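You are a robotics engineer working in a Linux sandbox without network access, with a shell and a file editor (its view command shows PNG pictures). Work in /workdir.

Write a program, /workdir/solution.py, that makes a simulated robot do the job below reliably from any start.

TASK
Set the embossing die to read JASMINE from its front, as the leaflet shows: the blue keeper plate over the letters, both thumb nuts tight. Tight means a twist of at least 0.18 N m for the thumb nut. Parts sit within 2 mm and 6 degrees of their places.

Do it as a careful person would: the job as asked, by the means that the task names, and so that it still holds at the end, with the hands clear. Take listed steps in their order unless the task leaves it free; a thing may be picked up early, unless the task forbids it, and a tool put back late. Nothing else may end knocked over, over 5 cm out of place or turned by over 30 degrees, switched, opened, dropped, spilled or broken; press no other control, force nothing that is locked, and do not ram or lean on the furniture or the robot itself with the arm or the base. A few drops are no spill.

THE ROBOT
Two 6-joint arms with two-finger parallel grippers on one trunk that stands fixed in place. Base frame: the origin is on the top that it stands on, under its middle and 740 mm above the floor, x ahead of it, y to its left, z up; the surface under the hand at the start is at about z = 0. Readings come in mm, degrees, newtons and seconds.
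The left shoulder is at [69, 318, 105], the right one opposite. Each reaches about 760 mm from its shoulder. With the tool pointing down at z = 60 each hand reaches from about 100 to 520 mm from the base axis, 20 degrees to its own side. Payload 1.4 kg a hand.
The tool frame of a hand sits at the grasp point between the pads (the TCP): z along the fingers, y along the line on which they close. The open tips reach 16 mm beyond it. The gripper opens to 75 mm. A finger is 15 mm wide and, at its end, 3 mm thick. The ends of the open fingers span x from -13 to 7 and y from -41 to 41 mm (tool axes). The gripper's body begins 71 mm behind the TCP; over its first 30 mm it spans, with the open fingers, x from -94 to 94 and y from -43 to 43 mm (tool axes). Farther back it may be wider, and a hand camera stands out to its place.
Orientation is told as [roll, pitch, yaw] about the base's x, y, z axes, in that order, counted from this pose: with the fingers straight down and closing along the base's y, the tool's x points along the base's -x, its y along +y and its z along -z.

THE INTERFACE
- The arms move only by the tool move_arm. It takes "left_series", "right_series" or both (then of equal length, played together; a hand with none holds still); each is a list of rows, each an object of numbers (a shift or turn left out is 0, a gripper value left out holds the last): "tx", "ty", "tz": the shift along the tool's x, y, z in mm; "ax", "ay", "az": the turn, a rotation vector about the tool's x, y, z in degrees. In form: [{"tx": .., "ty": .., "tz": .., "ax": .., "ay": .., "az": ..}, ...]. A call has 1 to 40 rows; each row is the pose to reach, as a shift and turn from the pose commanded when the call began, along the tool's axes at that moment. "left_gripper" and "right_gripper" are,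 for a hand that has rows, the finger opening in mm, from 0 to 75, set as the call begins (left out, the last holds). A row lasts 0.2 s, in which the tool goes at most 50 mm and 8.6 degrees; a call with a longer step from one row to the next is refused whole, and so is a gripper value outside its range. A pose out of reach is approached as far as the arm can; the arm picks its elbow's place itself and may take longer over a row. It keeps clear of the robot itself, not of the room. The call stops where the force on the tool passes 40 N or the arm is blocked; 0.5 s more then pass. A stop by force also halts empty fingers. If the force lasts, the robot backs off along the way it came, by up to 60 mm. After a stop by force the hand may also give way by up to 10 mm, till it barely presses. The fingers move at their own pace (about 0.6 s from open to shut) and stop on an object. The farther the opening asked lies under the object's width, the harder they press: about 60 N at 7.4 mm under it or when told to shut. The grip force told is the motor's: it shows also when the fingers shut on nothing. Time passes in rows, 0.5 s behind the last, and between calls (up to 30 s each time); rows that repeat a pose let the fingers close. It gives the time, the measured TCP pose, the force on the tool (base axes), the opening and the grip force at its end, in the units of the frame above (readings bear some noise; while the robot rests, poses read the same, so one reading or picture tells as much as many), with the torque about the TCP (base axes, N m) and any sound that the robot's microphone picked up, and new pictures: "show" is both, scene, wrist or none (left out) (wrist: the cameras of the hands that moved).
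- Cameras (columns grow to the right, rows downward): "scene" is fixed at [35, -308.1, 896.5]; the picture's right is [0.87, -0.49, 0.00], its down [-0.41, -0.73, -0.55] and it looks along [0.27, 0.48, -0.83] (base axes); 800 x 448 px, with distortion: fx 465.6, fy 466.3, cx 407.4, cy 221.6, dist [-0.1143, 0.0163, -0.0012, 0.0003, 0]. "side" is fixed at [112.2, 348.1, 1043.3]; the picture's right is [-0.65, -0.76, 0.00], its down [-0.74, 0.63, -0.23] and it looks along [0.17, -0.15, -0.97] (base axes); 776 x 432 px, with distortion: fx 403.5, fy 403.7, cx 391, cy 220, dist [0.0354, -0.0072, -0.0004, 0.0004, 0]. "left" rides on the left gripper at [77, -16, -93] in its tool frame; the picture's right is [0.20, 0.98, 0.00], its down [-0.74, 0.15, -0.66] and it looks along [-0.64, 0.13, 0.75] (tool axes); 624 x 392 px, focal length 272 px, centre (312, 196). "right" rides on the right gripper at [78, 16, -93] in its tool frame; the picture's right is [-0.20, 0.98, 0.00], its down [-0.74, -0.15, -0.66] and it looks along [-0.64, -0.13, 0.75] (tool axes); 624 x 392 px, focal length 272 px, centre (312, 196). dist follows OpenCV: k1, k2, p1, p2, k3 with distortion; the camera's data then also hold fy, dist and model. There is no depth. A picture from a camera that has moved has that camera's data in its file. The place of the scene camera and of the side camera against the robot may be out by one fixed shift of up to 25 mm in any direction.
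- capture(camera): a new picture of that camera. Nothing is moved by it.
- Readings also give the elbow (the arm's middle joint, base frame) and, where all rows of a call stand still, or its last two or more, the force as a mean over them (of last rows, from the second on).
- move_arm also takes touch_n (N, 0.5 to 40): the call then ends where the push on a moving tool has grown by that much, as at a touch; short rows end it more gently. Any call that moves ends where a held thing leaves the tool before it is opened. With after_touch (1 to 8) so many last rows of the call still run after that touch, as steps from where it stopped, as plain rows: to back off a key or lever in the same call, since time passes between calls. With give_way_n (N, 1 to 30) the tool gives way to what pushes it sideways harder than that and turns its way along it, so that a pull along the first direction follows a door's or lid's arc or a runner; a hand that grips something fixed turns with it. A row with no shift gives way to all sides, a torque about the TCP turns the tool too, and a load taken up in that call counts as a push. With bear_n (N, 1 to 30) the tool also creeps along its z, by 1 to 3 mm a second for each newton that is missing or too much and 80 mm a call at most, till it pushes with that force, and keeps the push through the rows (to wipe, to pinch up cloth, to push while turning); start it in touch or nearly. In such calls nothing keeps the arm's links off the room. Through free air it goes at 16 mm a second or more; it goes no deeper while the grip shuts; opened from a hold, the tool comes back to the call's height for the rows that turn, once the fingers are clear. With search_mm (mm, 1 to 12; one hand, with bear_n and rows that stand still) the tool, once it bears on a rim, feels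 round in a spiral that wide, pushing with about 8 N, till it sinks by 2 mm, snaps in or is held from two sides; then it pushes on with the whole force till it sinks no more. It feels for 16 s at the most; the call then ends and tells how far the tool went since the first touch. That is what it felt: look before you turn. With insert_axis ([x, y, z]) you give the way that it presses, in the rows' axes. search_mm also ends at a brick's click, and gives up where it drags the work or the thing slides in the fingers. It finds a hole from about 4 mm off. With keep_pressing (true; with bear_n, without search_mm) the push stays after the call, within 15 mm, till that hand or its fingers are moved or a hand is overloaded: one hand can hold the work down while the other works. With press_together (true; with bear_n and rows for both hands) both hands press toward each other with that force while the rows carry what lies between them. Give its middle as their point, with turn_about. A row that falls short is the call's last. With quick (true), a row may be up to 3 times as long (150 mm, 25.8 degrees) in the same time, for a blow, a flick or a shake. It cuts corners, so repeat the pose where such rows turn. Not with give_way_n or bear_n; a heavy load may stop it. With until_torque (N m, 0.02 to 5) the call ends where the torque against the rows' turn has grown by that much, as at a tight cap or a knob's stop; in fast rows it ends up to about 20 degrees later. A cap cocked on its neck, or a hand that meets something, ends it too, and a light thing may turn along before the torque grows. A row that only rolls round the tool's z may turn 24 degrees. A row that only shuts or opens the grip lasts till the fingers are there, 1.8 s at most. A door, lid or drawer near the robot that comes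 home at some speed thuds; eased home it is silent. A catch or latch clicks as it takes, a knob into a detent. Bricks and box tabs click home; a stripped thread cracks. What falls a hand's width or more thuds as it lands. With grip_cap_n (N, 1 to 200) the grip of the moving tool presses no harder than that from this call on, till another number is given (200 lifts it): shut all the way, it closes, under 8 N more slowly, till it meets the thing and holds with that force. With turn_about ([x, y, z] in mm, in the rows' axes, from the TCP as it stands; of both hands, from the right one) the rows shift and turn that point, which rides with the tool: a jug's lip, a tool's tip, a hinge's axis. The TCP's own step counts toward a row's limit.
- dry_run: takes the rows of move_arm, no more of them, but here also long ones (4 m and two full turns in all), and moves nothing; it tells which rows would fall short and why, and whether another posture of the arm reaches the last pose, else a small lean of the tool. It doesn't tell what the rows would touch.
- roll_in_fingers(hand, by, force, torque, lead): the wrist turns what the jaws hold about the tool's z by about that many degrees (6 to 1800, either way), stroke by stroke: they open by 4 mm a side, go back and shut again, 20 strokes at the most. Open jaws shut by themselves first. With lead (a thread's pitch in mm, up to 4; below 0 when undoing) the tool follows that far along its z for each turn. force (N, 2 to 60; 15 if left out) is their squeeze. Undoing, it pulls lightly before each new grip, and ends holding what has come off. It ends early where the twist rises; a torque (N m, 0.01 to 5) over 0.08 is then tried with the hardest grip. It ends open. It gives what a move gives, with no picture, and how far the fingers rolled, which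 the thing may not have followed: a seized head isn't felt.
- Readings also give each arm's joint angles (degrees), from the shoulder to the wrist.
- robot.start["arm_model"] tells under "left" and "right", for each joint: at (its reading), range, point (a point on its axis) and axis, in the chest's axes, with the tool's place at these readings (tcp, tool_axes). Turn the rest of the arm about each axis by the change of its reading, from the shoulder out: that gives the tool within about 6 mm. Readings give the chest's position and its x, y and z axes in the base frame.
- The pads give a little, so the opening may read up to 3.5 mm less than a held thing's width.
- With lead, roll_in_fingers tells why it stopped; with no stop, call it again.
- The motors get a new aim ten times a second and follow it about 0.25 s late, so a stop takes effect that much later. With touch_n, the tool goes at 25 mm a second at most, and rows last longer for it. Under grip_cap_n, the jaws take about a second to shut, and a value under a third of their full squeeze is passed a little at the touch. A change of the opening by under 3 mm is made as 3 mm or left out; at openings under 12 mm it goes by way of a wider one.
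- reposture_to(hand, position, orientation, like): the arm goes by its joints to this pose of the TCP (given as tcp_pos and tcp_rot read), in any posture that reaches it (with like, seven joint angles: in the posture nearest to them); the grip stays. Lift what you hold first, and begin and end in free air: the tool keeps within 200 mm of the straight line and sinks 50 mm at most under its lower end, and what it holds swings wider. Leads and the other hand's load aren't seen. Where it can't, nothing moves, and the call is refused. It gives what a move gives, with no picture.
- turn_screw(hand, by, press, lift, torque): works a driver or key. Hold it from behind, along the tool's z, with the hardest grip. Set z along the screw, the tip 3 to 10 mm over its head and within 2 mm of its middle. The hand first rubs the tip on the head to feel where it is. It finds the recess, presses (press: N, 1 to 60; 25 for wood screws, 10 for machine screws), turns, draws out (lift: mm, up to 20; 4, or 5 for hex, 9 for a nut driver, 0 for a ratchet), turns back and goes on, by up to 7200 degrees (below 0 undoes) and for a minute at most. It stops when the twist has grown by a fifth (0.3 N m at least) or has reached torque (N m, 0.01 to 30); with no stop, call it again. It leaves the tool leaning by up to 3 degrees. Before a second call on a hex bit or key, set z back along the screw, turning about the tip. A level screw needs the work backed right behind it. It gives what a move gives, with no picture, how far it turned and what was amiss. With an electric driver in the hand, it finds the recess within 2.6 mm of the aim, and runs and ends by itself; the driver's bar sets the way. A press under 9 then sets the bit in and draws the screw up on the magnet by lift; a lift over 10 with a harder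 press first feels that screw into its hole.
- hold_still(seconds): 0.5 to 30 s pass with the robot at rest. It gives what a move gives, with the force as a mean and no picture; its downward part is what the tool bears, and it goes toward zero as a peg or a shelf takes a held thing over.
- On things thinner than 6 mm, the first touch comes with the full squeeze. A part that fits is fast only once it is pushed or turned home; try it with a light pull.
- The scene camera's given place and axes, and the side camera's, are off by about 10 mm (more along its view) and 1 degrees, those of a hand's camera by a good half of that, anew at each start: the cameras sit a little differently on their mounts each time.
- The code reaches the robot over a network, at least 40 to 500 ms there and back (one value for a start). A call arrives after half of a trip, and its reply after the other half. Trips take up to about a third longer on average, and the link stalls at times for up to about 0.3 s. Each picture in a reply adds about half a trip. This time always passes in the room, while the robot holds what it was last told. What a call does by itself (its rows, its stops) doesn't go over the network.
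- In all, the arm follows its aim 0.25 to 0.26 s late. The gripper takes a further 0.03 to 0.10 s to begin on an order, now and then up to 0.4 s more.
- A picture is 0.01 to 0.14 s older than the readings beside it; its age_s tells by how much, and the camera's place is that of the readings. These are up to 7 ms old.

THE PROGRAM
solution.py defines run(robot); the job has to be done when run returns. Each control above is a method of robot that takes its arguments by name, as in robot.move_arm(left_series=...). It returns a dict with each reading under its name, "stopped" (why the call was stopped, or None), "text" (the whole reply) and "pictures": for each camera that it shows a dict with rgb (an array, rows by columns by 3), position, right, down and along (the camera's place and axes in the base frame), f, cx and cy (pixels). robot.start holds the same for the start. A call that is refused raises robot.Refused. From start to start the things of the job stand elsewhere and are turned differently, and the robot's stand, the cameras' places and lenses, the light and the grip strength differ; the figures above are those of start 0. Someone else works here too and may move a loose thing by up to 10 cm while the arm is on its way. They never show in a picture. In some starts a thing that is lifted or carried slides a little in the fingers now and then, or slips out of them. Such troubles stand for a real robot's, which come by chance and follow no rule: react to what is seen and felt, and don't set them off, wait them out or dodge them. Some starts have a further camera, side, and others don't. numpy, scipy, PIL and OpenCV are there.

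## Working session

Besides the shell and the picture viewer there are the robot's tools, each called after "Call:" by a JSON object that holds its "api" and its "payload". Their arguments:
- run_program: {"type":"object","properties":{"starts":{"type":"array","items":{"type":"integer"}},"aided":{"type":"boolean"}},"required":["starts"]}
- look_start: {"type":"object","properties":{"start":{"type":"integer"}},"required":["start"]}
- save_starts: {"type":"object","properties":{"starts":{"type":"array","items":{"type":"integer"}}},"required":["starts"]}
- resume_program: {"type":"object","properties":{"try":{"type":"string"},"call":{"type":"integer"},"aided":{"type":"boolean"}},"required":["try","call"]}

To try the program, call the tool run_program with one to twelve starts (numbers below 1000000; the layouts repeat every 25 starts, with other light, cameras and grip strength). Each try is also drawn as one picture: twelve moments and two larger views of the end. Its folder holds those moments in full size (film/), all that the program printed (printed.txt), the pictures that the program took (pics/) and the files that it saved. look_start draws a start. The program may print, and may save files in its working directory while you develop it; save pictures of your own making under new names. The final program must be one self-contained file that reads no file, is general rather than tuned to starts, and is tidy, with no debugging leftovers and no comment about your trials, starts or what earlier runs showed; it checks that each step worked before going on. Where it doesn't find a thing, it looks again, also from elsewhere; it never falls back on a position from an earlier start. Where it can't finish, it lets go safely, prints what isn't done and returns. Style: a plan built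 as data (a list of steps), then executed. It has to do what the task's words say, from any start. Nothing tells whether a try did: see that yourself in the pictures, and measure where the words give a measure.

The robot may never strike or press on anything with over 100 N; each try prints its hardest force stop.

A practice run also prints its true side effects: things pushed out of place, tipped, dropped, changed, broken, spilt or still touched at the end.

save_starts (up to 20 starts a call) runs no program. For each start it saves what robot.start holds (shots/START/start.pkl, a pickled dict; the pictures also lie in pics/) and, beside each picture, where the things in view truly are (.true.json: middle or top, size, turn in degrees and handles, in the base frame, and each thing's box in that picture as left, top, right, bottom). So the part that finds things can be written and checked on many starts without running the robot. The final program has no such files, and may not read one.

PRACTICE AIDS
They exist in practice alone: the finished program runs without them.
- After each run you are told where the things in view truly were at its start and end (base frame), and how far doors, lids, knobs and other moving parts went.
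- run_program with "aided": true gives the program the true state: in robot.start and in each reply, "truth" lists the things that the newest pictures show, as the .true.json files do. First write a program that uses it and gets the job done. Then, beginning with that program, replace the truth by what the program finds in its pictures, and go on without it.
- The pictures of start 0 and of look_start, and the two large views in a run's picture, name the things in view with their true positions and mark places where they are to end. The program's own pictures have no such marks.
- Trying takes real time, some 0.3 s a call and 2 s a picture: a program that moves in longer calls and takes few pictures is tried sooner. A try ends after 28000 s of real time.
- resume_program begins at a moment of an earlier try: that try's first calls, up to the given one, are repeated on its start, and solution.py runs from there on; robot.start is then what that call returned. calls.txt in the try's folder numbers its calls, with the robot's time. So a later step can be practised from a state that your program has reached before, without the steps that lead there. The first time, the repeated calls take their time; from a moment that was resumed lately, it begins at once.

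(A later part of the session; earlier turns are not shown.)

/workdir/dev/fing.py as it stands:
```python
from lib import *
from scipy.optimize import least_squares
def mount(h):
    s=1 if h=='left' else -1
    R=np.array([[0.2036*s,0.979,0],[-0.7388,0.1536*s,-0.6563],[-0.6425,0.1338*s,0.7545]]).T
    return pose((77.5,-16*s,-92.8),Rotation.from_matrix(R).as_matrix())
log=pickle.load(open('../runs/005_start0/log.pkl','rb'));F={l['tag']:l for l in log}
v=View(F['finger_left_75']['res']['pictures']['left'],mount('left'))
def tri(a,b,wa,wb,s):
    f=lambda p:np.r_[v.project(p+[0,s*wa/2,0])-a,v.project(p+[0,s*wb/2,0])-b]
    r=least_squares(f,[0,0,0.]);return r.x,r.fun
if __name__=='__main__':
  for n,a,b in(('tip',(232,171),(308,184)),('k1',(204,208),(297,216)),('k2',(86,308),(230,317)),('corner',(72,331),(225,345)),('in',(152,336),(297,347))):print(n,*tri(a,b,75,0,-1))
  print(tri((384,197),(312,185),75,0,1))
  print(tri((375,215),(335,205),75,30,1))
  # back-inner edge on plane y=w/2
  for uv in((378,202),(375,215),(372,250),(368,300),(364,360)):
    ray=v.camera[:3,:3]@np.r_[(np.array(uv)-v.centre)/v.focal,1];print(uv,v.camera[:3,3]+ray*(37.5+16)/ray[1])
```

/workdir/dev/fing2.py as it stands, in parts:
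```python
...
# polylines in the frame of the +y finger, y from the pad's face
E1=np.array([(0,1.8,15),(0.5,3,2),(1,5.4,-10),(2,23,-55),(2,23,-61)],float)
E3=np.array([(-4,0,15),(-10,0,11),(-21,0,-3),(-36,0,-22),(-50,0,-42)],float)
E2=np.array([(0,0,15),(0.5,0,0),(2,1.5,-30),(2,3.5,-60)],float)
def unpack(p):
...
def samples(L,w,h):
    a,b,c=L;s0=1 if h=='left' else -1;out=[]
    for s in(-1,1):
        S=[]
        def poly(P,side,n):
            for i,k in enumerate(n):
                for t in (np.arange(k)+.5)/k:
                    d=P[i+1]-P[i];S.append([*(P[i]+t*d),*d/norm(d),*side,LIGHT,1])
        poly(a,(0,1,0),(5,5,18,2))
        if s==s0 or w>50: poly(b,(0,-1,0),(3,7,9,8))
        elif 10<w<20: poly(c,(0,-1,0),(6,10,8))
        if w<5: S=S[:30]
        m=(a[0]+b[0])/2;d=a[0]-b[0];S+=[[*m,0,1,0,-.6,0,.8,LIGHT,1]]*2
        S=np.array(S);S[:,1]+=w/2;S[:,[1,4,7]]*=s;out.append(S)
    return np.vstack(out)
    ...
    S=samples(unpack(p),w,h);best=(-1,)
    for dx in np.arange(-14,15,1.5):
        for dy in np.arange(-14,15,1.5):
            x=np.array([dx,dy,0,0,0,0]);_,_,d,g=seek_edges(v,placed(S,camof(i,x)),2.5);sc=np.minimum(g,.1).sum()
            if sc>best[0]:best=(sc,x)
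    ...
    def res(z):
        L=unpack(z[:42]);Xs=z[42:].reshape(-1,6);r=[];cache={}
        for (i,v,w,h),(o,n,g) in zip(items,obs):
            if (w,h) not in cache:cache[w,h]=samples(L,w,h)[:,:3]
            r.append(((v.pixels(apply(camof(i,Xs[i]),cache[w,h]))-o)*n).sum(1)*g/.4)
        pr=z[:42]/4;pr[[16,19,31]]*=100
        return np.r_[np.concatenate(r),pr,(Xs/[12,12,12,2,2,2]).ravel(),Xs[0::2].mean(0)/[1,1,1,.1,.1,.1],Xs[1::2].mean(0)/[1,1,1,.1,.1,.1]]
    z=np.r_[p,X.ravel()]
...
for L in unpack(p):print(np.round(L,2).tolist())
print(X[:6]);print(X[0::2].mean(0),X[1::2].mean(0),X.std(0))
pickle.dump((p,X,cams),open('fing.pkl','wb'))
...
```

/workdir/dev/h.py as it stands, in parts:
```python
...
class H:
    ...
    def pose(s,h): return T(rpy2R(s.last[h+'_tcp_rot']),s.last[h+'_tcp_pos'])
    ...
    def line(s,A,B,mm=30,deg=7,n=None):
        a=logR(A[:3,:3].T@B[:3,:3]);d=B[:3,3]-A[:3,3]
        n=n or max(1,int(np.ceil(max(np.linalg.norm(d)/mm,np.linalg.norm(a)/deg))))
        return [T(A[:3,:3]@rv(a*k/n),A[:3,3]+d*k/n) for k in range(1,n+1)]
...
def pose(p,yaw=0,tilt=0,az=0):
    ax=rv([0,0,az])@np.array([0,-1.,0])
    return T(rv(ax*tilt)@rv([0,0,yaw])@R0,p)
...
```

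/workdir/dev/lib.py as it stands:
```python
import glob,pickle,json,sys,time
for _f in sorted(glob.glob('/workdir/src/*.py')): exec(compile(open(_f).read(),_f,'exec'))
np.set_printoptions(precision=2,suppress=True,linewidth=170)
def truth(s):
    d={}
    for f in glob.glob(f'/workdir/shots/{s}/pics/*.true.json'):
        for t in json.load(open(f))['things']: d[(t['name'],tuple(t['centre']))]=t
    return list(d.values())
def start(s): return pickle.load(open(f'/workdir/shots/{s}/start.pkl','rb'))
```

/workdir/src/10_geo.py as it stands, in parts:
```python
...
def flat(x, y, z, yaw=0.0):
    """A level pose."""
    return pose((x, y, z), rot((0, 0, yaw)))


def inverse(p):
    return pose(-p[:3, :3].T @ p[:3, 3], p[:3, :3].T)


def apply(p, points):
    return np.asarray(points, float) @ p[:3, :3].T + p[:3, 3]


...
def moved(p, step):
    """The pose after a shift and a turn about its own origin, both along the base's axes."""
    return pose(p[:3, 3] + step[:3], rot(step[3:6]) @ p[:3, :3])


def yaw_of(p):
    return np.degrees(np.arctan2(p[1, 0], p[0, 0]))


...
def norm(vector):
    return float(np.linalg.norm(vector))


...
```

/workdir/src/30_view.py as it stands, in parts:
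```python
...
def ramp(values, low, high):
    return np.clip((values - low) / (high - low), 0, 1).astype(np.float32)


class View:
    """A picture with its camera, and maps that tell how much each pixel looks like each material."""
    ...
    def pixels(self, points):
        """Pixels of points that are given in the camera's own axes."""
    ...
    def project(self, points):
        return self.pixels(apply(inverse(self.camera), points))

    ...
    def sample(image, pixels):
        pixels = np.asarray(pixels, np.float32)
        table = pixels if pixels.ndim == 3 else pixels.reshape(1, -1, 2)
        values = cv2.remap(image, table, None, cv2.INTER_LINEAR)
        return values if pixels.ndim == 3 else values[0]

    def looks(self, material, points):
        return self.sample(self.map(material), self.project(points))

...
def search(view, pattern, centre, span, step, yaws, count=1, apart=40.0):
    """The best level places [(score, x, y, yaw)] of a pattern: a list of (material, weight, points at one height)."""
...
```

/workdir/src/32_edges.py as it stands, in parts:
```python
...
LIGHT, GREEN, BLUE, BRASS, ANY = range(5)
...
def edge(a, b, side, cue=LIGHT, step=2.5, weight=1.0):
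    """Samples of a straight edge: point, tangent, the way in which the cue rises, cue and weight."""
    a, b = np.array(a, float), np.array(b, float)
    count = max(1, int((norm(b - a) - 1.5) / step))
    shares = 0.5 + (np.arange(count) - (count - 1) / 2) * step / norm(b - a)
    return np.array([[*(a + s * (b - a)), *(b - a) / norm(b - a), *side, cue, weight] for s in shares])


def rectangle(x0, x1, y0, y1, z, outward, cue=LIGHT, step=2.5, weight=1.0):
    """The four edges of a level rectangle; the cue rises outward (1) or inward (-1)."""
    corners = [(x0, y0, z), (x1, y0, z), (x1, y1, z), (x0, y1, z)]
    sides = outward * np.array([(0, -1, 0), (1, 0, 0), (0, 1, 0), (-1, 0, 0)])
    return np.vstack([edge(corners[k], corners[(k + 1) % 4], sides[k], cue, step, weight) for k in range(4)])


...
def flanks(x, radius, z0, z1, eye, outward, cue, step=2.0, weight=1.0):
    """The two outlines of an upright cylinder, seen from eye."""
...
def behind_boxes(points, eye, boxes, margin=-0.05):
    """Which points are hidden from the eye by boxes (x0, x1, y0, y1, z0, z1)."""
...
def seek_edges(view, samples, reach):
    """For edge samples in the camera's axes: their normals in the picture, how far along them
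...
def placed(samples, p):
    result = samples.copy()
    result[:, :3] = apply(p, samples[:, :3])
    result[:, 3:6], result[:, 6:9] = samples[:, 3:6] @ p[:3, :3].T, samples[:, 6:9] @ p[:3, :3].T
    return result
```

View /workdir/dev/m.png

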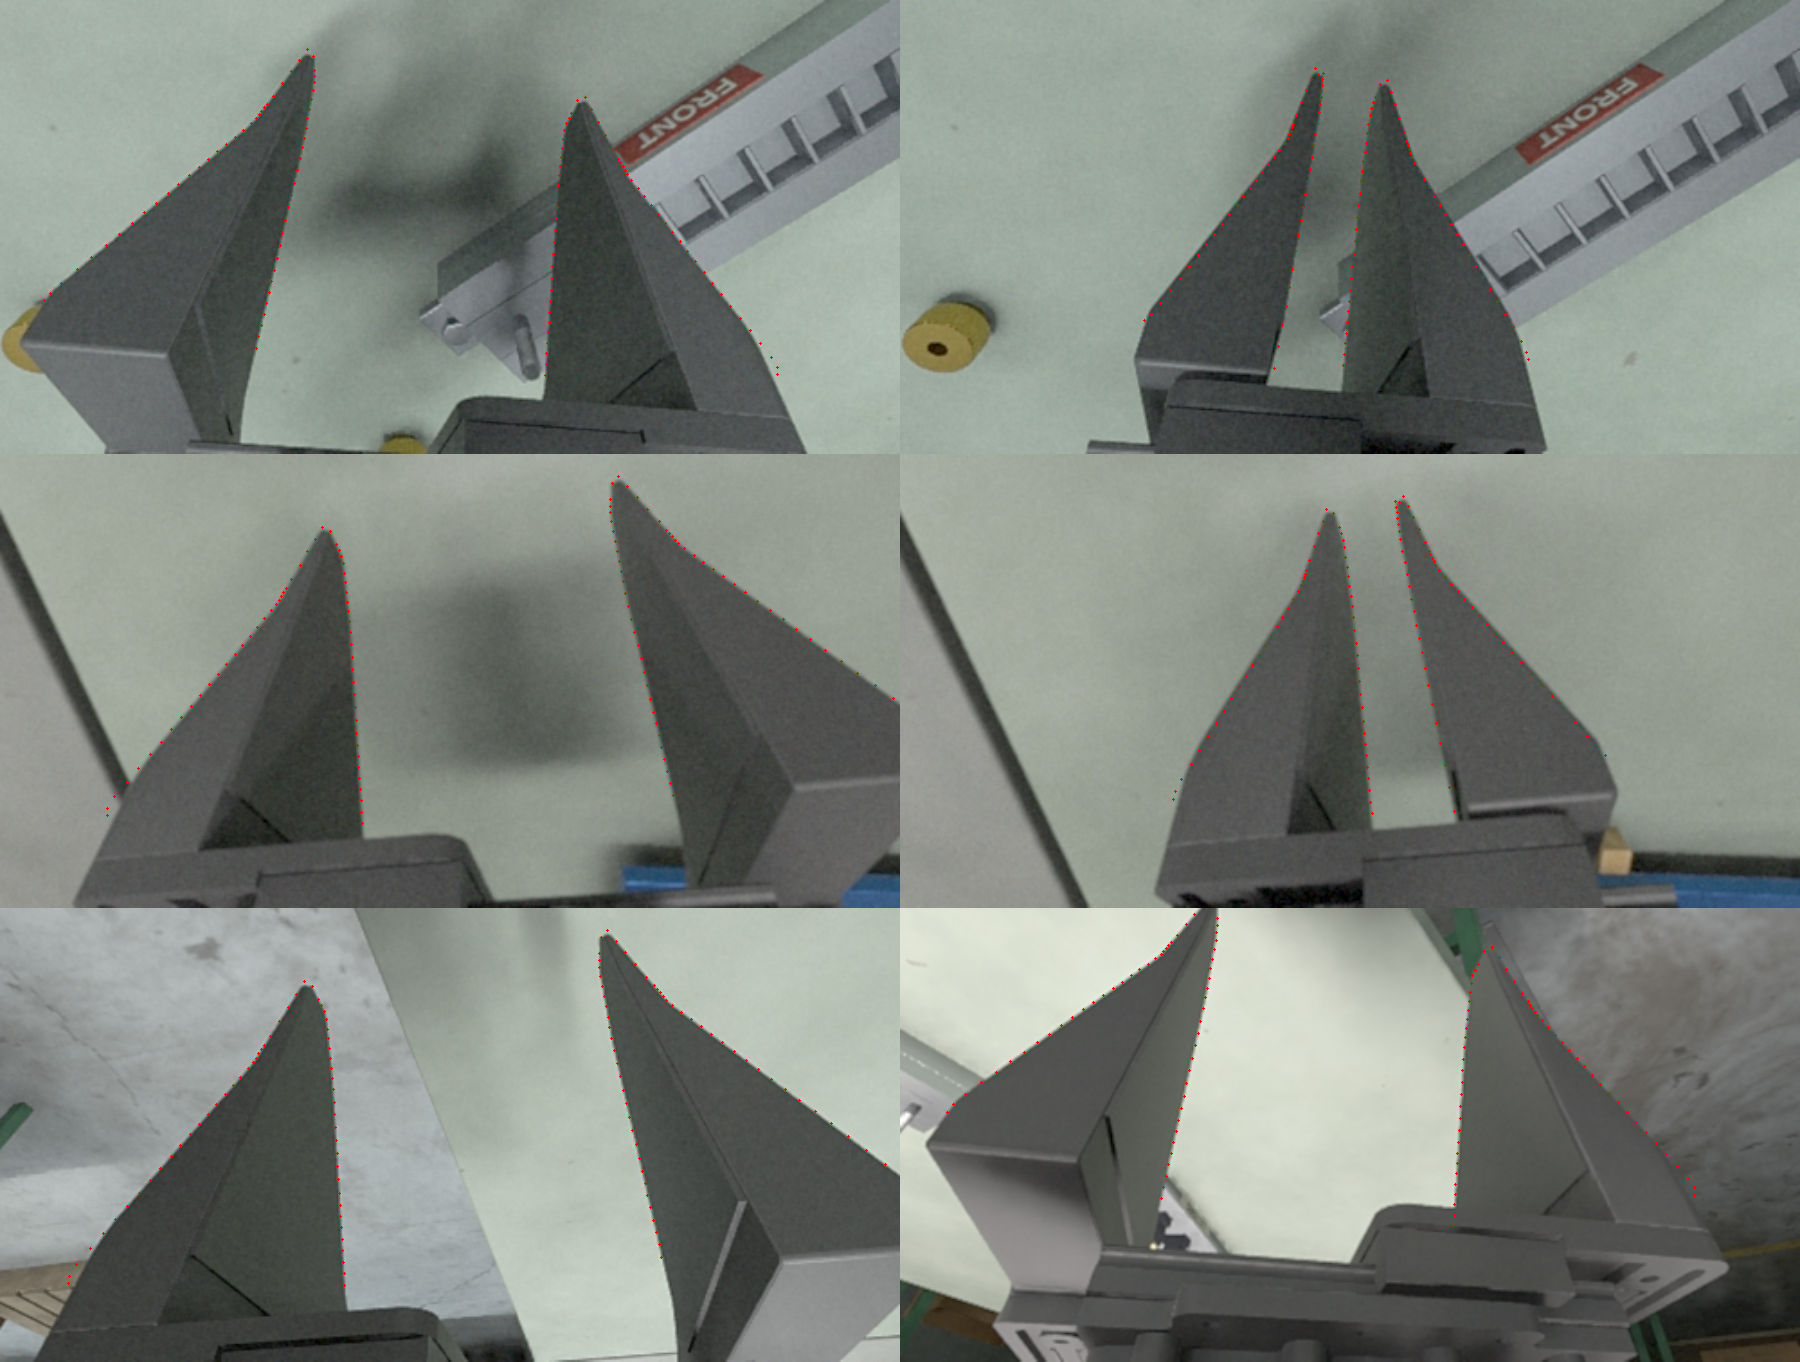

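```bash
cd /workdir/dev; python3 - <<'E'
s=open('fing2.py').read()
s=s.replace("E1=np.array([(0,1.8,15),(0.5,3,2),(1,5.4,-10),(2,23,-55),(2,23,-61)],float)","E1=np.array([(5.5,2.6,14),(5.9,5,0),(6.3,6.6,-12),(7.2,22.5,-53),(5.5,1,16)],float)")
s=s.replace("E3=np.array([(-4,0,15),(-10,0,11),(-21,0,-3),(-36,0,-22),(-50,0,-42)],float)","E3=np.array([(1,0,16),(-5.7,0,15.7),(-18.6,0,1.6),(-38.9,1.3,-21.3),(-54,2.3,-38.2)],float)")
s=s.replace("E2=np.array([(0,0,15),(0.5,0,0),(2,1.5,-30),(2,3.5,-60)],float)","E2=np.array([(5.8,0,14),(6.5,0,0),(7,1.5,-30),(7,3.5,-58)],float)")
s=s.replace("poly(a,(0,1,0),(5,5,18,2))","poly(a,(0,1,0),(6,5,20))").replace("S=S[:30]","S=S[:31]")
s=s.replace("m=(a[0]+b[0])/2;d=a[0]-b[0];S+=[[*m,0,1,0,-.6,0,.8,LIGHT,1]]*2","S+=[[*a[4],0,1,0,-.6,0,.8,LIGHT,1]]*2")
s=s.replace("pr=z[:42]/4;pr[[16,19,31]]*=100","pr=z[:42]/1.5;pr[[16,19,31,13]]*=100")
s=s.replace("Xs/[12,12,12,2,2,2]","Xs/[6,6,6,.8,.8,.8]")
s=s.replace("for dy in np.arange(-14,15,1.5):\n            x=np.array([dx,dy,0,0,0,0])","for dy,dz in [(a,b) for a in np.arange(-14,15,2) for b in(-7,0,7)]:\n            x=np.array([dx,dy,dz,0,0,0])").replace("np.arange(-14,15,1.5)","np.arange(-14,15,2)")
s=s.replace("print(X[:6])","print([(cams[i],X[i]) for i in range(50) if np.abs(X[i,3:]).max()>1.6 or np.abs(X[i,:3]).max()>12]);print(X[:2])")
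open('fing2.py','w').write(s)
E
time python3 fing2.py
```

```text
7 0.12123527012506718
6 0.10147823822654489
5 0.09592968691270976
4 0.08517537974815444
3 0.0769217711739588
2 0.06890452922808933
2 0.06832861016533594
[[6.64, 2.81, 14.13], [6.87, 5.53, -2.5], [7.54, 6.8, -12.32], [8.39, 22.75, -52.81], [5.91, 1.0, 16.23]]
[[1.06, 0.0, 16.45], [-4.84, 0.01, 16.2], [-17.47, 0.02, 2.12], [-38.35, 1.29, -21.89], [-53.33, 2.24, -38.79]]
[[7.13, 0.0, 14.15], [8.11, 0.08, -0.23], [0.79, 1.27, -29.58], [0.38, 2.69, -58.04]]
[((4, 'right'), array([ 3.3 ,  4.04, 12.39,  0.18,  0.28, -0.13])), ((7, 'left'), array([15.2 ,  5.25,  4.83, -1.38, -4.14, -0.08])), ((9, 'right'), array([  0.58,  -0.47, -12.69,   0.1 ,   0.86,  -0.16])), ((17, 'right'), array([ -2.13,  -1.12, -13.62,  -0.15,   0.68,  -0.09])), ((24, 'right'), array([-8.47,  1.14, -3.25, -2.27,  1.05,  0.06]))]
[[ 2.43 -9.41 -6.13  0.39 -0.27 -0.36]
 [-5.27 -2.21  2.29  0.8   0.48 -0.03]]
[ 2.26 -0.16  0.6   0.11 -0.54 -0.01] [-2.29  0.25  0.06  0.03  0.43 -0.04] [4.48 4.14 5.95 0.56 0.8  0.37]
real	0m35.333s
user	0m36.974s
sys	0m0.652s
```

```bash
cd /workdir; cat >> src/32_edges.py <<'E'
class Fit:
    """A fitted pose with its information matrix (shift and turn about its origin, base axes),
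    the share of edge samples that agree, and their number."""

    def __init__(self, where, information, share, count):
        self.pose, self.information, self.share, self.count = where, information, share, count


def fit(views, shape, guess, spread, reaches=(7, 5, 3.5, 2.5, 2), hidden=None, noise=0.5):
    """Move a shape from its guessed pose onto its edges in the views. shape(eye, view) gives the edge samples
    seen from eye, spread tells how far off the guess may be, hidden(points, eye) what other things hide."""
    prior = np.diag(1 / np.asarray(spread, float) ** 2) if np.ndim(spread) == 1 else spread
    where, information, agree = guess, np.zeros((6, 6)), np.zeros(0)
    for reach in reaches:
        found = []
        for view in views:
            eye = view.camera[:3, 3]
            samples = shape(apply(inverse(where), eye), view)
            points = apply(where, samples[:, :3])
            keep = view.looks("clear", points) > 0.99
            if hidden is not None:
                keep &= ~hidden(points, eye)
            if keep.sum() > 3:
                samples = samples[keep]
                at, normals, distance, plain = seek_edges(view, placed(samples, inverse(view.camera) @ where), reach)
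                weights = samples[:, 10] * ramp(plain, 0.012, 0.06)
                found.append((view, samples[:, :3], at + normals * distance[:, None], normals, weights))
        if not found:
            break
        normals, weights = np.vstack([f[3] for f in found]), np.concatenate([f[4] for f in found])
        for _ in range(4):
            misses, slopes = [], []
            for view, points, targets, across, _ in found:
                points = apply(where, points)
                at = view.project(points)
                misses.append(((targets - at) * across).sum(1))
                slope = np.stack([((view.project(points + 0.01 * axis) - at) * across).sum(1) * 100
                                  for axis in np.eye(3)], 1)
                slopes.append(np.c_[slope, np.radians(np.cross(points - where[:3, 3], slope))])
            misses, slopes = np.concatenate(misses), np.vstack(slopes)
            trust = weights / (1 + (misses / (0.1 + 0.22 * reach)) ** 2) ** 1.5 / noise ** 2
            information = slopes.T @ (slopes * trust[:, None])
            step = np.linalg.solve(information + prior, slopes.T @ (trust * misses) + prior @ gap(where, guess))
            where = moved(where, step)
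        agree = (np.abs(misses) < 0.8) & (weights > 0.1)
    return Fit(where, information, float(agree.mean()) if len(agree) else 0.0, int(agree.sum()))


E
cat > src/34_shapes.py <<'E'
# ---------------------------------------------------------------- the shapes of the parts and of the fingers

# The die: origin in the middle of its top, x from the first pocket to the last, its front at -y.
DIE_TOP, DIE_HALF = 22.0, (124.0, 32.0)
POCKETS, POCKET_HALF, POCKET_DEPTH = [20.0 * k for k in range(-3, 4)], (8.5, 12.5), 9.0
STUDS, STUD_RADIUS, STUD_HEIGHT = (-104.0, 104.0), 4.0, 26.0


def die_boxes():
    (length, width), (a, b) = DIE_HALF, POCKET_HALF
    walls = [-length] + [x + s * a for x in POCKETS for s in (-1, 1)] + [length]
    return ([(-length, length, -width, width, -DIE_TOP, -POCKET_DEPTH)]
            + [(-length, length, y0, y1, -POCKET_DEPTH - 1, 0) for y0, y1 in ((-width, -b), (b, width))]
            + [(x0, x1, -b - 1, b + 1, -POCKET_DEPTH - 1, 0) for x0, x1 in zip(walls[::2], walls[1::2])])


def die_shape(eye, view):
    (length, width), (a, b) = DIE_HALF, POCKET_HALF
    parts = []
    for k, side in enumerate([(0, -1, 0), (1, 0, 0), (0, 1, 0), (-1, 0, 0)]):
        corners = [(-length, -width), (length, -width), (length, width), (-length, width)]
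        (x0, y0), (x1, y1) = corners[k], corners[(k + 1) % 4]
        facing = np.dot(side, eye - (x0, y0, 0)) > 0
        parts.append(edge((x0, y0, 0), (x1, y1, 0), side, ANY if facing else GREEN, 3.0))
        if facing and side[0] == 0:
            parts.append(edge((x0, y0, -DIE_TOP), (x1, y1, -DIE_TOP), side, ANY, 4.0, 0.5))
    for x in POCKETS:
        parts += [rectangle(x - a, x + a, -b, b, 0, 1), rectangle(x - a, x + a, -b, b, -POCKET_DEPTH, -1, weight=0.5)]
    samples = np.vstack(parts)
    posts = [(x - 5, x + 5, -5, 5, 0, STUD_HEIGHT + 1) for x in STUDS]
    samples = samples[~behind_boxes(samples[:, :3], eye, die_boxes() + posts)]
    return np.vstack([samples] + [flanks(x, STUD_RADIUS, 4, STUD_HEIGHT - 1, eye, 1, ANY) for x in STUDS])


# A finger: tool axes, y counted outward from its pad.
FINGER_OUTER = np.array([(6.64, 2.81, 14.13), (6.87, 5.53, -2.5), (7.54, 6.8, -12.32), (8.39, 22.75, -52.81)])
FINGER_BACK = np.array([(1.06, 0, 16.45), (-4.84, 0, 16.2), (-17.47, 0, 2.12), (-38.35, 1.29, -21.89),
                        (-53.33, 2.24, -38.79)])
FINGER_FRONT = np.array([(7.13, 0, 14.15), (8.11, 0.08, -0.23), (0.79, 1.27, -29.58), (0.38, 2.69, -58.04)])
FINGER_TIP = np.array([5.91, 1.0, 16.23])


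def finger_shape(eye, view):
    parts = []
    for side in (-1, 1):
        inner = FINGER_BACK if side * eye[1] < view.opening / 2 else FINGER_FRONT
        samples = np.vstack([edge(a, b, (0, way, 0), step=2.0) for line, way in ((FINGER_OUTER, 1), (inner, -1))
                             for a, b in zip(line, line[1:])] + [[*FINGER_TIP, 0, 1, 0, -0.6, 0, 0.8, LIGHT, 3]])
        samples[:, 1] += view.opening / 2
        samples[:, [1, 4, 7]] *= side
        parts.append(samples)
    return np.vstack(parts)


def mask_fingers(view, mount, opening):
    """Strike the gripper's own pixels from a hand camera's view."""
    base = [(x, y, -66) for x in (9, -90) for y in (2, 24)]
    finger = np.vstack([FINGER_OUTER, FINGER_BACK, FINGER_FRONT, FINGER_TIP, base]) + (0, opening / 2, 0)
    body = [(x, y, z) for x in (-94, 14) for y in (-50, 50) for z in (-64, -95)]
    covered = np.zeros(view.clear.shape, np.uint8)
    for points in (finger, finger * (1, -1, 1), body):
        hull = cv2.convexHull(np.rint(view.pixels(apply(inverse(mount), points))).astype(np.int32))
        cv2.fillConvexPoly(covered, hull, 1)
    view.clear = 1 - cv2.dilate(covered, np.ones((7, 7), np.uint8)).astype(np.float32)
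    view.clear[[0, 1, -2, -1]] = view.clear[:, [0, 1, -2, -1]] = 0


def find_mount(views, told):
    """The hand camera's true place on the tool, from the outline of the fingers."""
    best = (-1.0, None)
    for shift in np.stack(np.meshgrid(np.arange(-16, 17, 2), np.arange(-16, 17, 2), (-8, 0, 8)), -1).reshape(-1, 3):
        tool = pose(shift) @ inverse(told)
        samples = placed(finger_shape(told[:3, 3], views[0])[::2], tool)
        score = np.minimum(seek_edges(views[0], samples, 2.5)[3], 0.1).sum()
        best = max(best, (score, shift), key=lambda entry: entry[0])
    for view in views:
        view.camera = told
    lever = np.eye(6)
    lever[:3, 3:] = np.radians(np.cross(np.eye(3), told[:3, 3]).T)
    prior = lever.T @ np.diag(1 / np.array([8, 8, 8, 0.6, 0.6, 0.6]) ** 2) @ lever
    result = fit(views, finger_shape, pose(told[:3, :3] @ best[1]), prior, (7, 6, 5, 4, 3, 2, 2))
    return inverse(result.pose) @ told, result.share


E
cat >> dev/lib.py <<'E'
def rpy(r): return Rotation.from_euler('xyz',r,degrees=True).as_matrix()@TOOL_DOWN
def tcp(res,h): return pose(res[h+'_tcp_pos'],rpy(res[h+'_tcp_rot']))
def nominal(h):
    s=1 if h=='left' else -1
    R=np.array([[0.2036*s,0.979,0],[-0.7388,0.1536*s,-0.6563],[-0.6425,0.1338*s,0.7545]]).T
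    return pose((77.5,-16*s,-92.8),Rotation.from_matrix(R).as_matrix())
def load(r): return pickle.load(open(f'/workdir/runs/{r}/log.pkl','rb'))
def draw(v,items,sc=1.5,gam=.7,box=None):
    x0,y0,x1,y1=box or (0,0,v.rgb.shape[1],v.rgb.shape[0])
    im=v.rgb*(.6+.4*v.clear[...,None])
    im=(255*(cv2.resize(im[y0:y1,x0:x1,::-1],None,fx=sc,fy=sc,interpolation=cv2.INTER_CUBIC).clip(0,255)/255)**gam).astype(np.uint8)
    for k,(shape,P) in enumerate(items):
        S=shape(apply(inverse(P),v.camera[:3,3]),v)
        for u in v.project(apply(P,S[:,:3])): 
            u=np.rint(((u-(x0,y0))+.5)*sc-.5).astype(int)
            if 0<=u[0]<im.shape[1]-1 and 0<=u[1]<im.shape[0]-1: im[u[1]:u[1]+1+(sc>2),u[0]:u[0]+1+(sc>2)]=[(0,0,255),(0,255,0),(255,0,255)][k%3]
    return im
def sheet(ims,cols,name='/workdir/dev/m.png'):
    h=max(i.shape[0] for i in ims);w=max(i.shape[1] for i in ims)
    ims=[np.pad(i,((0,h-i.shape[0]),(0,w-i.shape[1]),(0,0))) for i in ims]
    while len(ims)%cols:ims.append(ims[0]*0)
    cv2.imwrite(name,np.vstack([np.hstack(ims[i:i+cols]) for i in range(0,len(ims),cols)]))
E
cat > dev/t3.py <<'E'
from lib import *
out=[];ims=[]
for s,die in((0,flat(318,125,22,-90)),(7,flat(518,-30,22,0)),(6,flat(312,222,22,-135))):
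    log=load(f'005_start{s}')
    for h in('left','right'):
        E=[l for l in log if l['tag']=='die_'+h]
        vs=[]
        for l in E[:6]:
            v=View(l['res']['pictures'][h]);v.opening=75;vs.append(v)
        mount,sh=find_mount(vs,nominal(h));print(s,h,sh,gap(nominal(h),mount))
        for l in E:
            R=tcp(l['res'],h);v=View(l['res']['pictures'][h],R@mount);mask_fingers(v,mount,75)
            best=None
            c=search(v,PATTERNS['die'],die[:2,3],40,2,yaw_of(die)+np.arange(-6,7,2))[0]
            for dx in(0,-6,6,-12,12,-20,20,-28,28):
              for dz in (0,-8,8):
                f=fit([v],die_shape,flat(c[1],c[2],22+dz,c[3])@pose((dx,0,0)),(15,15,15,4,4,4),(12,10,8,7,5,3.5,2.5,2))
                if best is None or f.share>best.share:best=f
              if best.share>.72:break
            f=best;out.append((s,h,l,mount,f,v))
            print(f'{f.share:.2f} {f.count}',gap(die,f.pose),np.sqrt(np.diag(np.linalg.inv(f.information))))
            ims.append(draw(v,[(die_shape,f.pose)],1.5))
pickle.dump([(s,h,l,m,f.pose,f.share,f.information) for s,h,l,m,f,v in out],open('dies.pkl','wb'))
sheet([ims[k] for k in(0,3,17,30,45,60)],2)
E
cd dev; time python3 t3.py > t3.out; awk 'NR%3==1 || /left|right/' t3.out
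```

```text
0 left 0.8933823529411765 [11.42  0.04  1.64  0.5   0.3  -0.13]
0.68 391 [-6.95  4.21  2.84  0.24 -0.61 -0.77] [0.08 0.06 0.15 0.11 0.15 0.06]
0.79 408 [-4.53  1.37  4.17 -0.49 -0.79 -0.54] [0.1  0.07 0.18 0.14 0.15 0.07]
0.77 452 [-5.02  3.57  6.78  0.   -0.2  -0.31] [0.11 0.06 0.12 0.09 0.1  0.08]
0.86 478 [-5.31  8.22  3.37  1.22 -0.05 -0.2 ] [0.08 0.09 0.13 0.09 0.13 0.05]
0 right 0.8002450980392157 [ 1.44 -5.45  3.18 -0.56  0.73 -0.46]
0.66 373 [-6.92  3.42  1.93 -1.01  1.58 -0.43] [0.1  0.09 0.12 0.09 0.11 0.07]
0.73 434 [-4.3   1.49 -0.23 -1.13  3.14 -0.16] [0.06 0.24 0.25 0.12 0.23 0.04]
0.63 265 [-6.34  4.67  1.61  0.7   0.06  0.63] [0.16 0.11 0.24 0.12 0.17 0.09]
0.61 330 [-7.26  4.35  1.64  0.43  0.65  0.91] [0.1  0.06 0.14 0.09 0.12 0.06]
7 left 0.5 [-8.48 -0.91  2.45 -0.55 -0.81 -0.28]
0.82 410 [ -5.02 -18.04  20.73  -3.24  -1.47  -1.52] [0.07 0.1  0.11 0.13 0.12 0.09]
0.81 381 [-25.57 -18.08  15.6   -3.59  -2.15  -1.49] [0.19 0.15 0.21 0.17 0.1  0.07]
0.73 409 [ -1.27 -13.79  20.73  -4.02  -1.76  -1.49] [0.06 0.11 0.09 0.1  0.08 0.09]
0.77 437 [ -4.34 -20.61  20.24  -3.44  -1.37  -2.19] [0.06 0.13 0.15 0.13 0.12 0.1 ]
7 right 0.8492647058823529 [ 6.02  4.18  4.26 -0.15  0.81 -0.37]
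0.65 357 [  1.31 -19.25  -7.09  -2.6    3.01  -0.22] [0.04 0.07 0.1  0.11 0.09 0.05]
0.79 281 [-23.52 -18.72  -4.34  -0.39   4.85  -0.07] [0.41 0.11 0.44 0.34 0.14 0.08]
0.76 387 [  2.18 -23.19  -8.26  -2.36   4.11  -0.07] [0.06 0.09 0.15 0.13 0.11 0.06]
0.78 355 [ -1.49 -19.07  -6.63  -1.91   4.14   0.15] [0.28 0.08 0.29 0.29 0.11 0.05]
6 left 0.928921568627451 [ 1.51  6.43 -4.96 -0.26  0.07  0.84]
0.66 300 [-8.42 10.39  1.17  0.42  4.17  1.82] [0.07 0.09 0.34 0.3  0.34 0.05]
0.80 406 [-8.49 13.47 -4.9   1.69  5.9   1.84] [0.12 0.13 0.29 0.18 0.2  0.04]
0.83 317 [-7.18 16.53 -6.72  2.3   4.31  2.22] [0.23 0.12 0.4  0.16 0.26 0.07]
0.80 427 [-8.82 16.19  0.26  2.49  6.    1.86] [0.08 0.08 0.19 0.18 0.22 0.04]
6 right 0.7622549019607843 [-6.21 -4.48  2.73 -0.03 -0.21 -0.61]
0.03 16 [-52.19  33.02  12.67  -1.14   0.88  -5.38] [ 5.46 14.56 11.6   3.55  4.29  2.05]Traceback (most recent call last):
  File "/workdir/dev/t3.py", line 21, in <module>
    print(f'{f.share:.2f} {f.count}',gap(die,f.pose),np.sqrt(np.diag(np.linalg.inv(f.information))))
                                                                     ~~~~~~~~~~~~~^^^^^^^^^^^^^^^
    ainv = _umath_linalg.inv(a, signature=signature)
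    raise LinAlgError("Singular matrix")
numpy.linalg.LinAlgError: Singular matrix

real	2m13.238s
user	2m11.834s
sys	0m1.377s
```

View /workdir/dev/m.png

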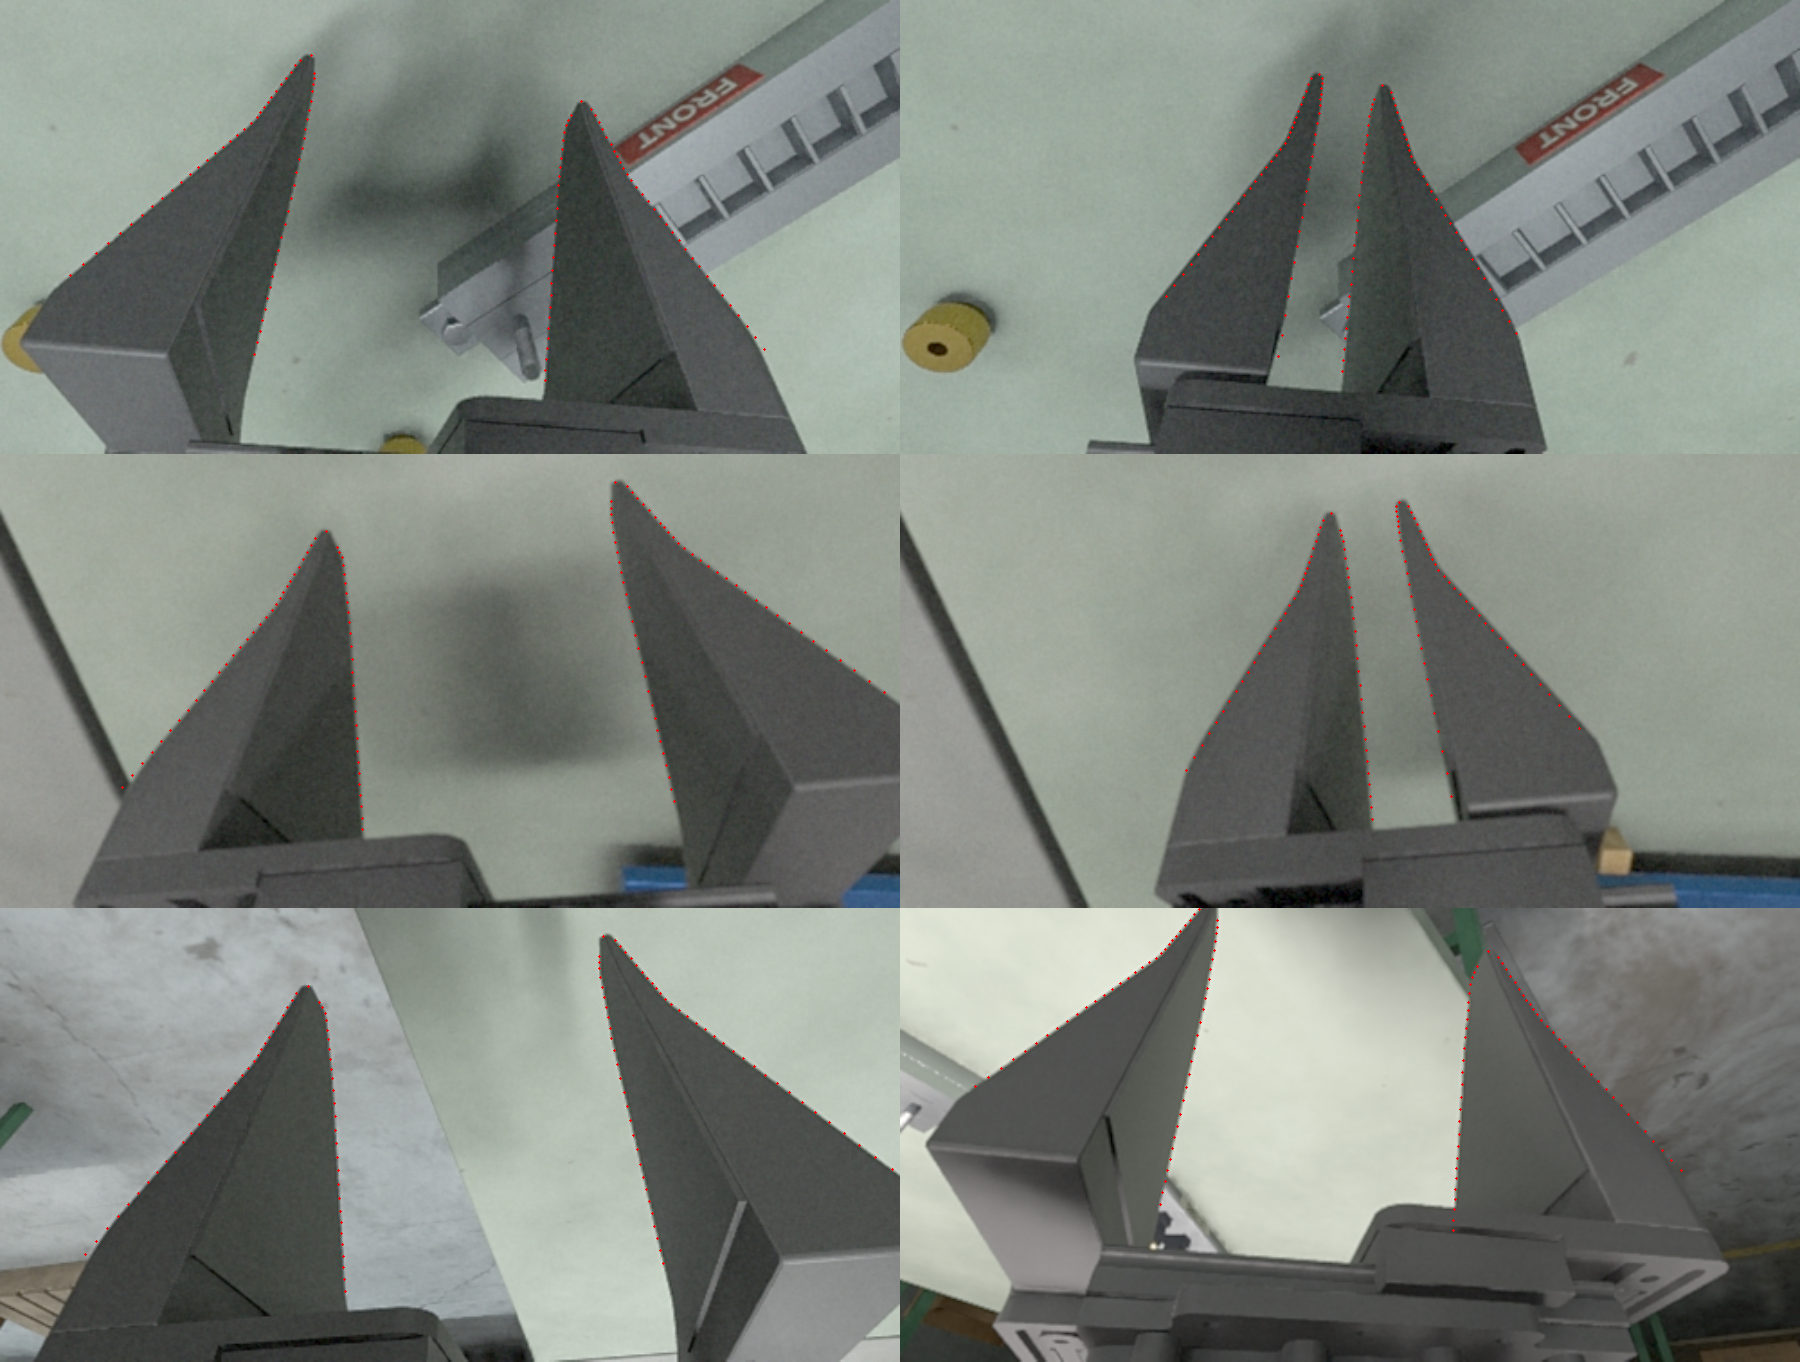

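```bash
cd /workdir; python3 - <<'E'
s=open('src/32_edges.py').read()
s=s.replace('''    a, b = np.array(a, float), np.array(b, float)
    count = max(1, int((norm(b - a) - 1.5) / step))
    shares = 0.5 + (np.arange(count) - (count - 1) / 2) * step / norm(b - a)
    return np.array([[*(a + s * (b - a)), *(b - a) / norm(b - a), *side, cue, weight] for s in shares])
''','''    a, b = np.array(a, float), np.array(b, float)
    length = norm(b - a)
    count = max(1, int((length - 1.5) / step))
    samples = np.tile([*(a + b) / 2, *(b - a) / length, *side, cue, weight], (count, 1))
    samples[:, :3] += (np.arange(count) - (count - 1) / 2)[:, None] * step * samples[:, 3:6]
    return samples
''')
open('src/32_edges.py','w').write(s)
E
cat > dev/t4.py <<'E'
from lib import *
log=load('005_start7');h='left'
E=[l for l in log if l['tag']=='die_'+h];vs=[]
for l in E[:6]:
    v=View(l['res']['pictures'][h]);v.opening=75;vs.append(v)
mount,sh=find_mount(vs,nominal(h));print(sh)
for v in vs:v.camera=mount
sheet([draw(v,[(finger_shape,np.eye(4))],1.4,box=(0,100,624,392)) for v in vs[:2]],2)
E
cd dev; python3 t4.py
```

```text
0.5
```

View /workdir/dev/m.png

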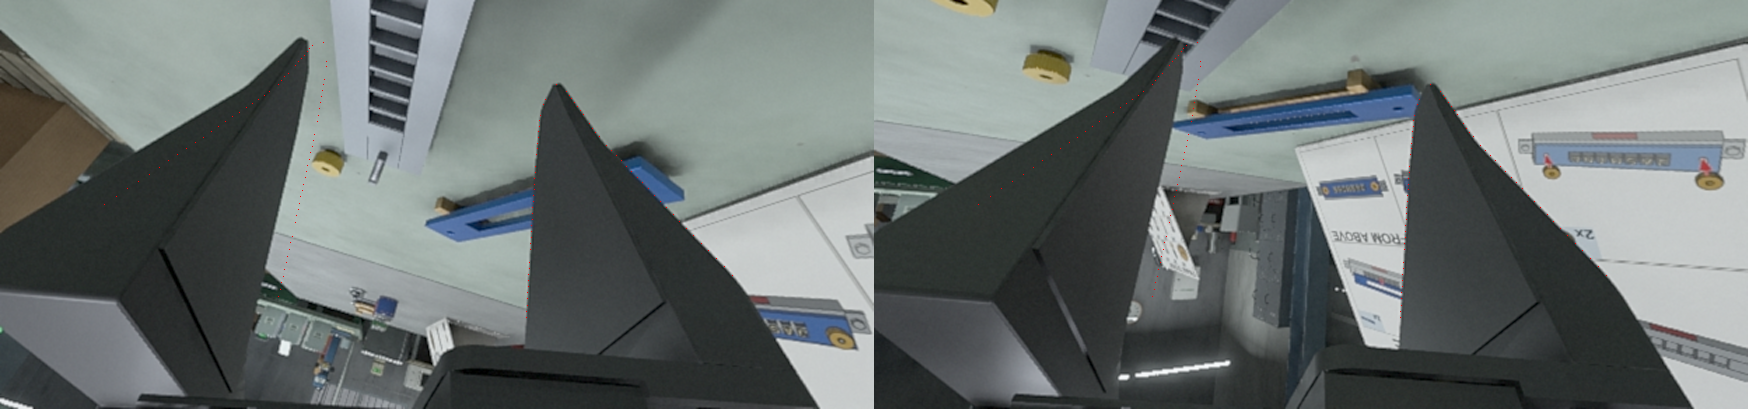

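```bash
cd /workdir; python3 - <<'E'
s=open('src/34_shapes.py').read()
a=s.index('    best = (-1.0, None)');b=s.index('    for view in views:\n        view.camera = told')
s=s[:a]+'''    across, along = np.arange(-22, 23, 1.5), np.arange(-30, 31, 3)
    shifts = np.stack(np.meshgrid(across, across, along), -1).reshape(-1, 3)
    score = 0
    for view in views[:2]:
        samples = placed(finger_shape(told[:3, 3], view)[::2], inverse(told))
        light = np.log(view.soft.mean(2) + 10)
        outside, inside = (view.sample(light, view.pixels(samples[:, :3] + s * samples[:, 6:9] + shifts[:, None]))
                           for s in (1.5, -1.5))
        score = score + np.clip(outside - inside, -0.5, 0.5).sum(1)
'''+s[b:]
s=s.replace("@ best[1])","@ shifts[np.argmax(score)])").replace("np.array([8, 8, 8, 0.6","np.array([10, 10, 10, 0.6")
open('src/34_shapes.py','w').write(s)
s=open('dev/t3.py').read()
s=s.replace("E=[l for l in log if l['tag']=='die_'+h]","E=[l for l in log if l['tag']=='die_'+h]\n        if (s,h)==(6,'right'):E=E[2:]")
s=s.replace(",np.sqrt(np.diag(np.linalg.inv(f.information)))","").replace("flat(318,125,22,-90)","flat(312,128,22,-90)").replace("flat(518,-30,22,0)","flat(516,-46,22,0)").replace("flat(312,222,22,-135)","flat(305,234,22,-135)")
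s=s.replace("            f=best;","""            for dx in(-20,20):
                f=fit([v],die_shape,best.pose@pose((dx,0,0)),(15,15,15,4,4,4),(5,3.5,2.5,2))
                if f.share>best.share:best=f
            f=best;""").replace("1.5))\n","1.45))\n").replace("(0,3,17,30,45,60)","(3,17,45,60)")
open('dev/t3.py','w').write(s)
E
cd dev; time python3 t3.py > t3.out; awk 'NR%3==1 || /left|right/' t3.out
```

```text
0 left 0.8946078431372549 [11.41  0.03  1.62  0.49  0.31 -0.13]
0.68 390 [-0.97  1.21  2.83  0.23 -0.6  -0.77]
0.79 408 [ 1.45 -1.64  4.17 -0.49 -0.78 -0.53]
0.77 452 [ 0.96  0.57  6.77  0.02 -0.2  -0.3 ]
0.86 476 [ 0.68  5.24  3.36  1.22 -0.03 -0.2 ]
0 right 0.8014705882352942 [ 1.44 -5.46  3.18 -0.57  0.73 -0.46]
0.66 376 [-0.92  0.43  1.93 -1.01  1.59 -0.43]
0.73 433 [ 1.68 -1.53 -0.22 -1.15  3.13 -0.16]
0.62 225 [ -0.69 -18.48   2.    -0.19  -0.43  -0.24]
0.59 314 [-2.05  0.98  2.97 -1.15  1.32 -0.1 ]
7 left 0.9129901960784313 [-13.77   6.4    8.53   0.67   0.09   0.79]
0.82 411 [ 0.74 -6.92 13.46 -2.83 -0.31 -2.93]
0.85 411 [ 2.45 -5.97 10.77 -3.51 -1.23 -2.87]
0.53 306 [ 28.62 -40.82 -13.75 -18.51  -1.5   -2.58]
0.78 441 [ 0.57 -8.14 13.37 -2.42 -0.22 -3.25]
7 right 0.8504901960784313 [ 6.02  4.19  4.27 -0.16  0.81 -0.37]
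0.65 357 [ 3.3  -3.25 -7.1  -2.6   3.01 -0.22]
0.86 282 [-39.65  -3.23  -4.67  -1.02   4.4    0.1 ]
0.76 389 [ 4.17 -7.19 -8.27 -2.36  4.11 -0.07]
0.78 357 [ 0.55 -3.06 -6.66 -1.92  4.12  0.15]
6 left 0.928921568627451 [ 1.52  6.43 -4.96 -0.26  0.07  0.84]
0.64 291 [-1.45 -1.7   1.42  0.44  4.85  1.82]
0.80 405 [-1.48  1.48 -4.91  1.7   5.9   1.84]
0.83 317 [-0.23  4.51 -6.63  2.31  4.4   2.2 ]
0.80 427 [-1.81  4.19  0.26  2.51  6.    1.86]
6 right 0.8100490196078431 [-6.26 -4.36  2.73 -0.01 -0.19 -0.57]
0.12 55 [ 1.24 64.64 42.49  8.3   2.1   3.32]
0.05 17 [-42.39  -0.9    0.62 -13.43  10.87   3.37]
0.05 19 [-7.41 50.15 -6.36  0.75 -4.87  3.82]
0.01 7 [ 23.    15.08 -10.06  -0.29   0.13   5.86]
real	1m26.973s
user	1m25.125s
sys	0m1.783s
```

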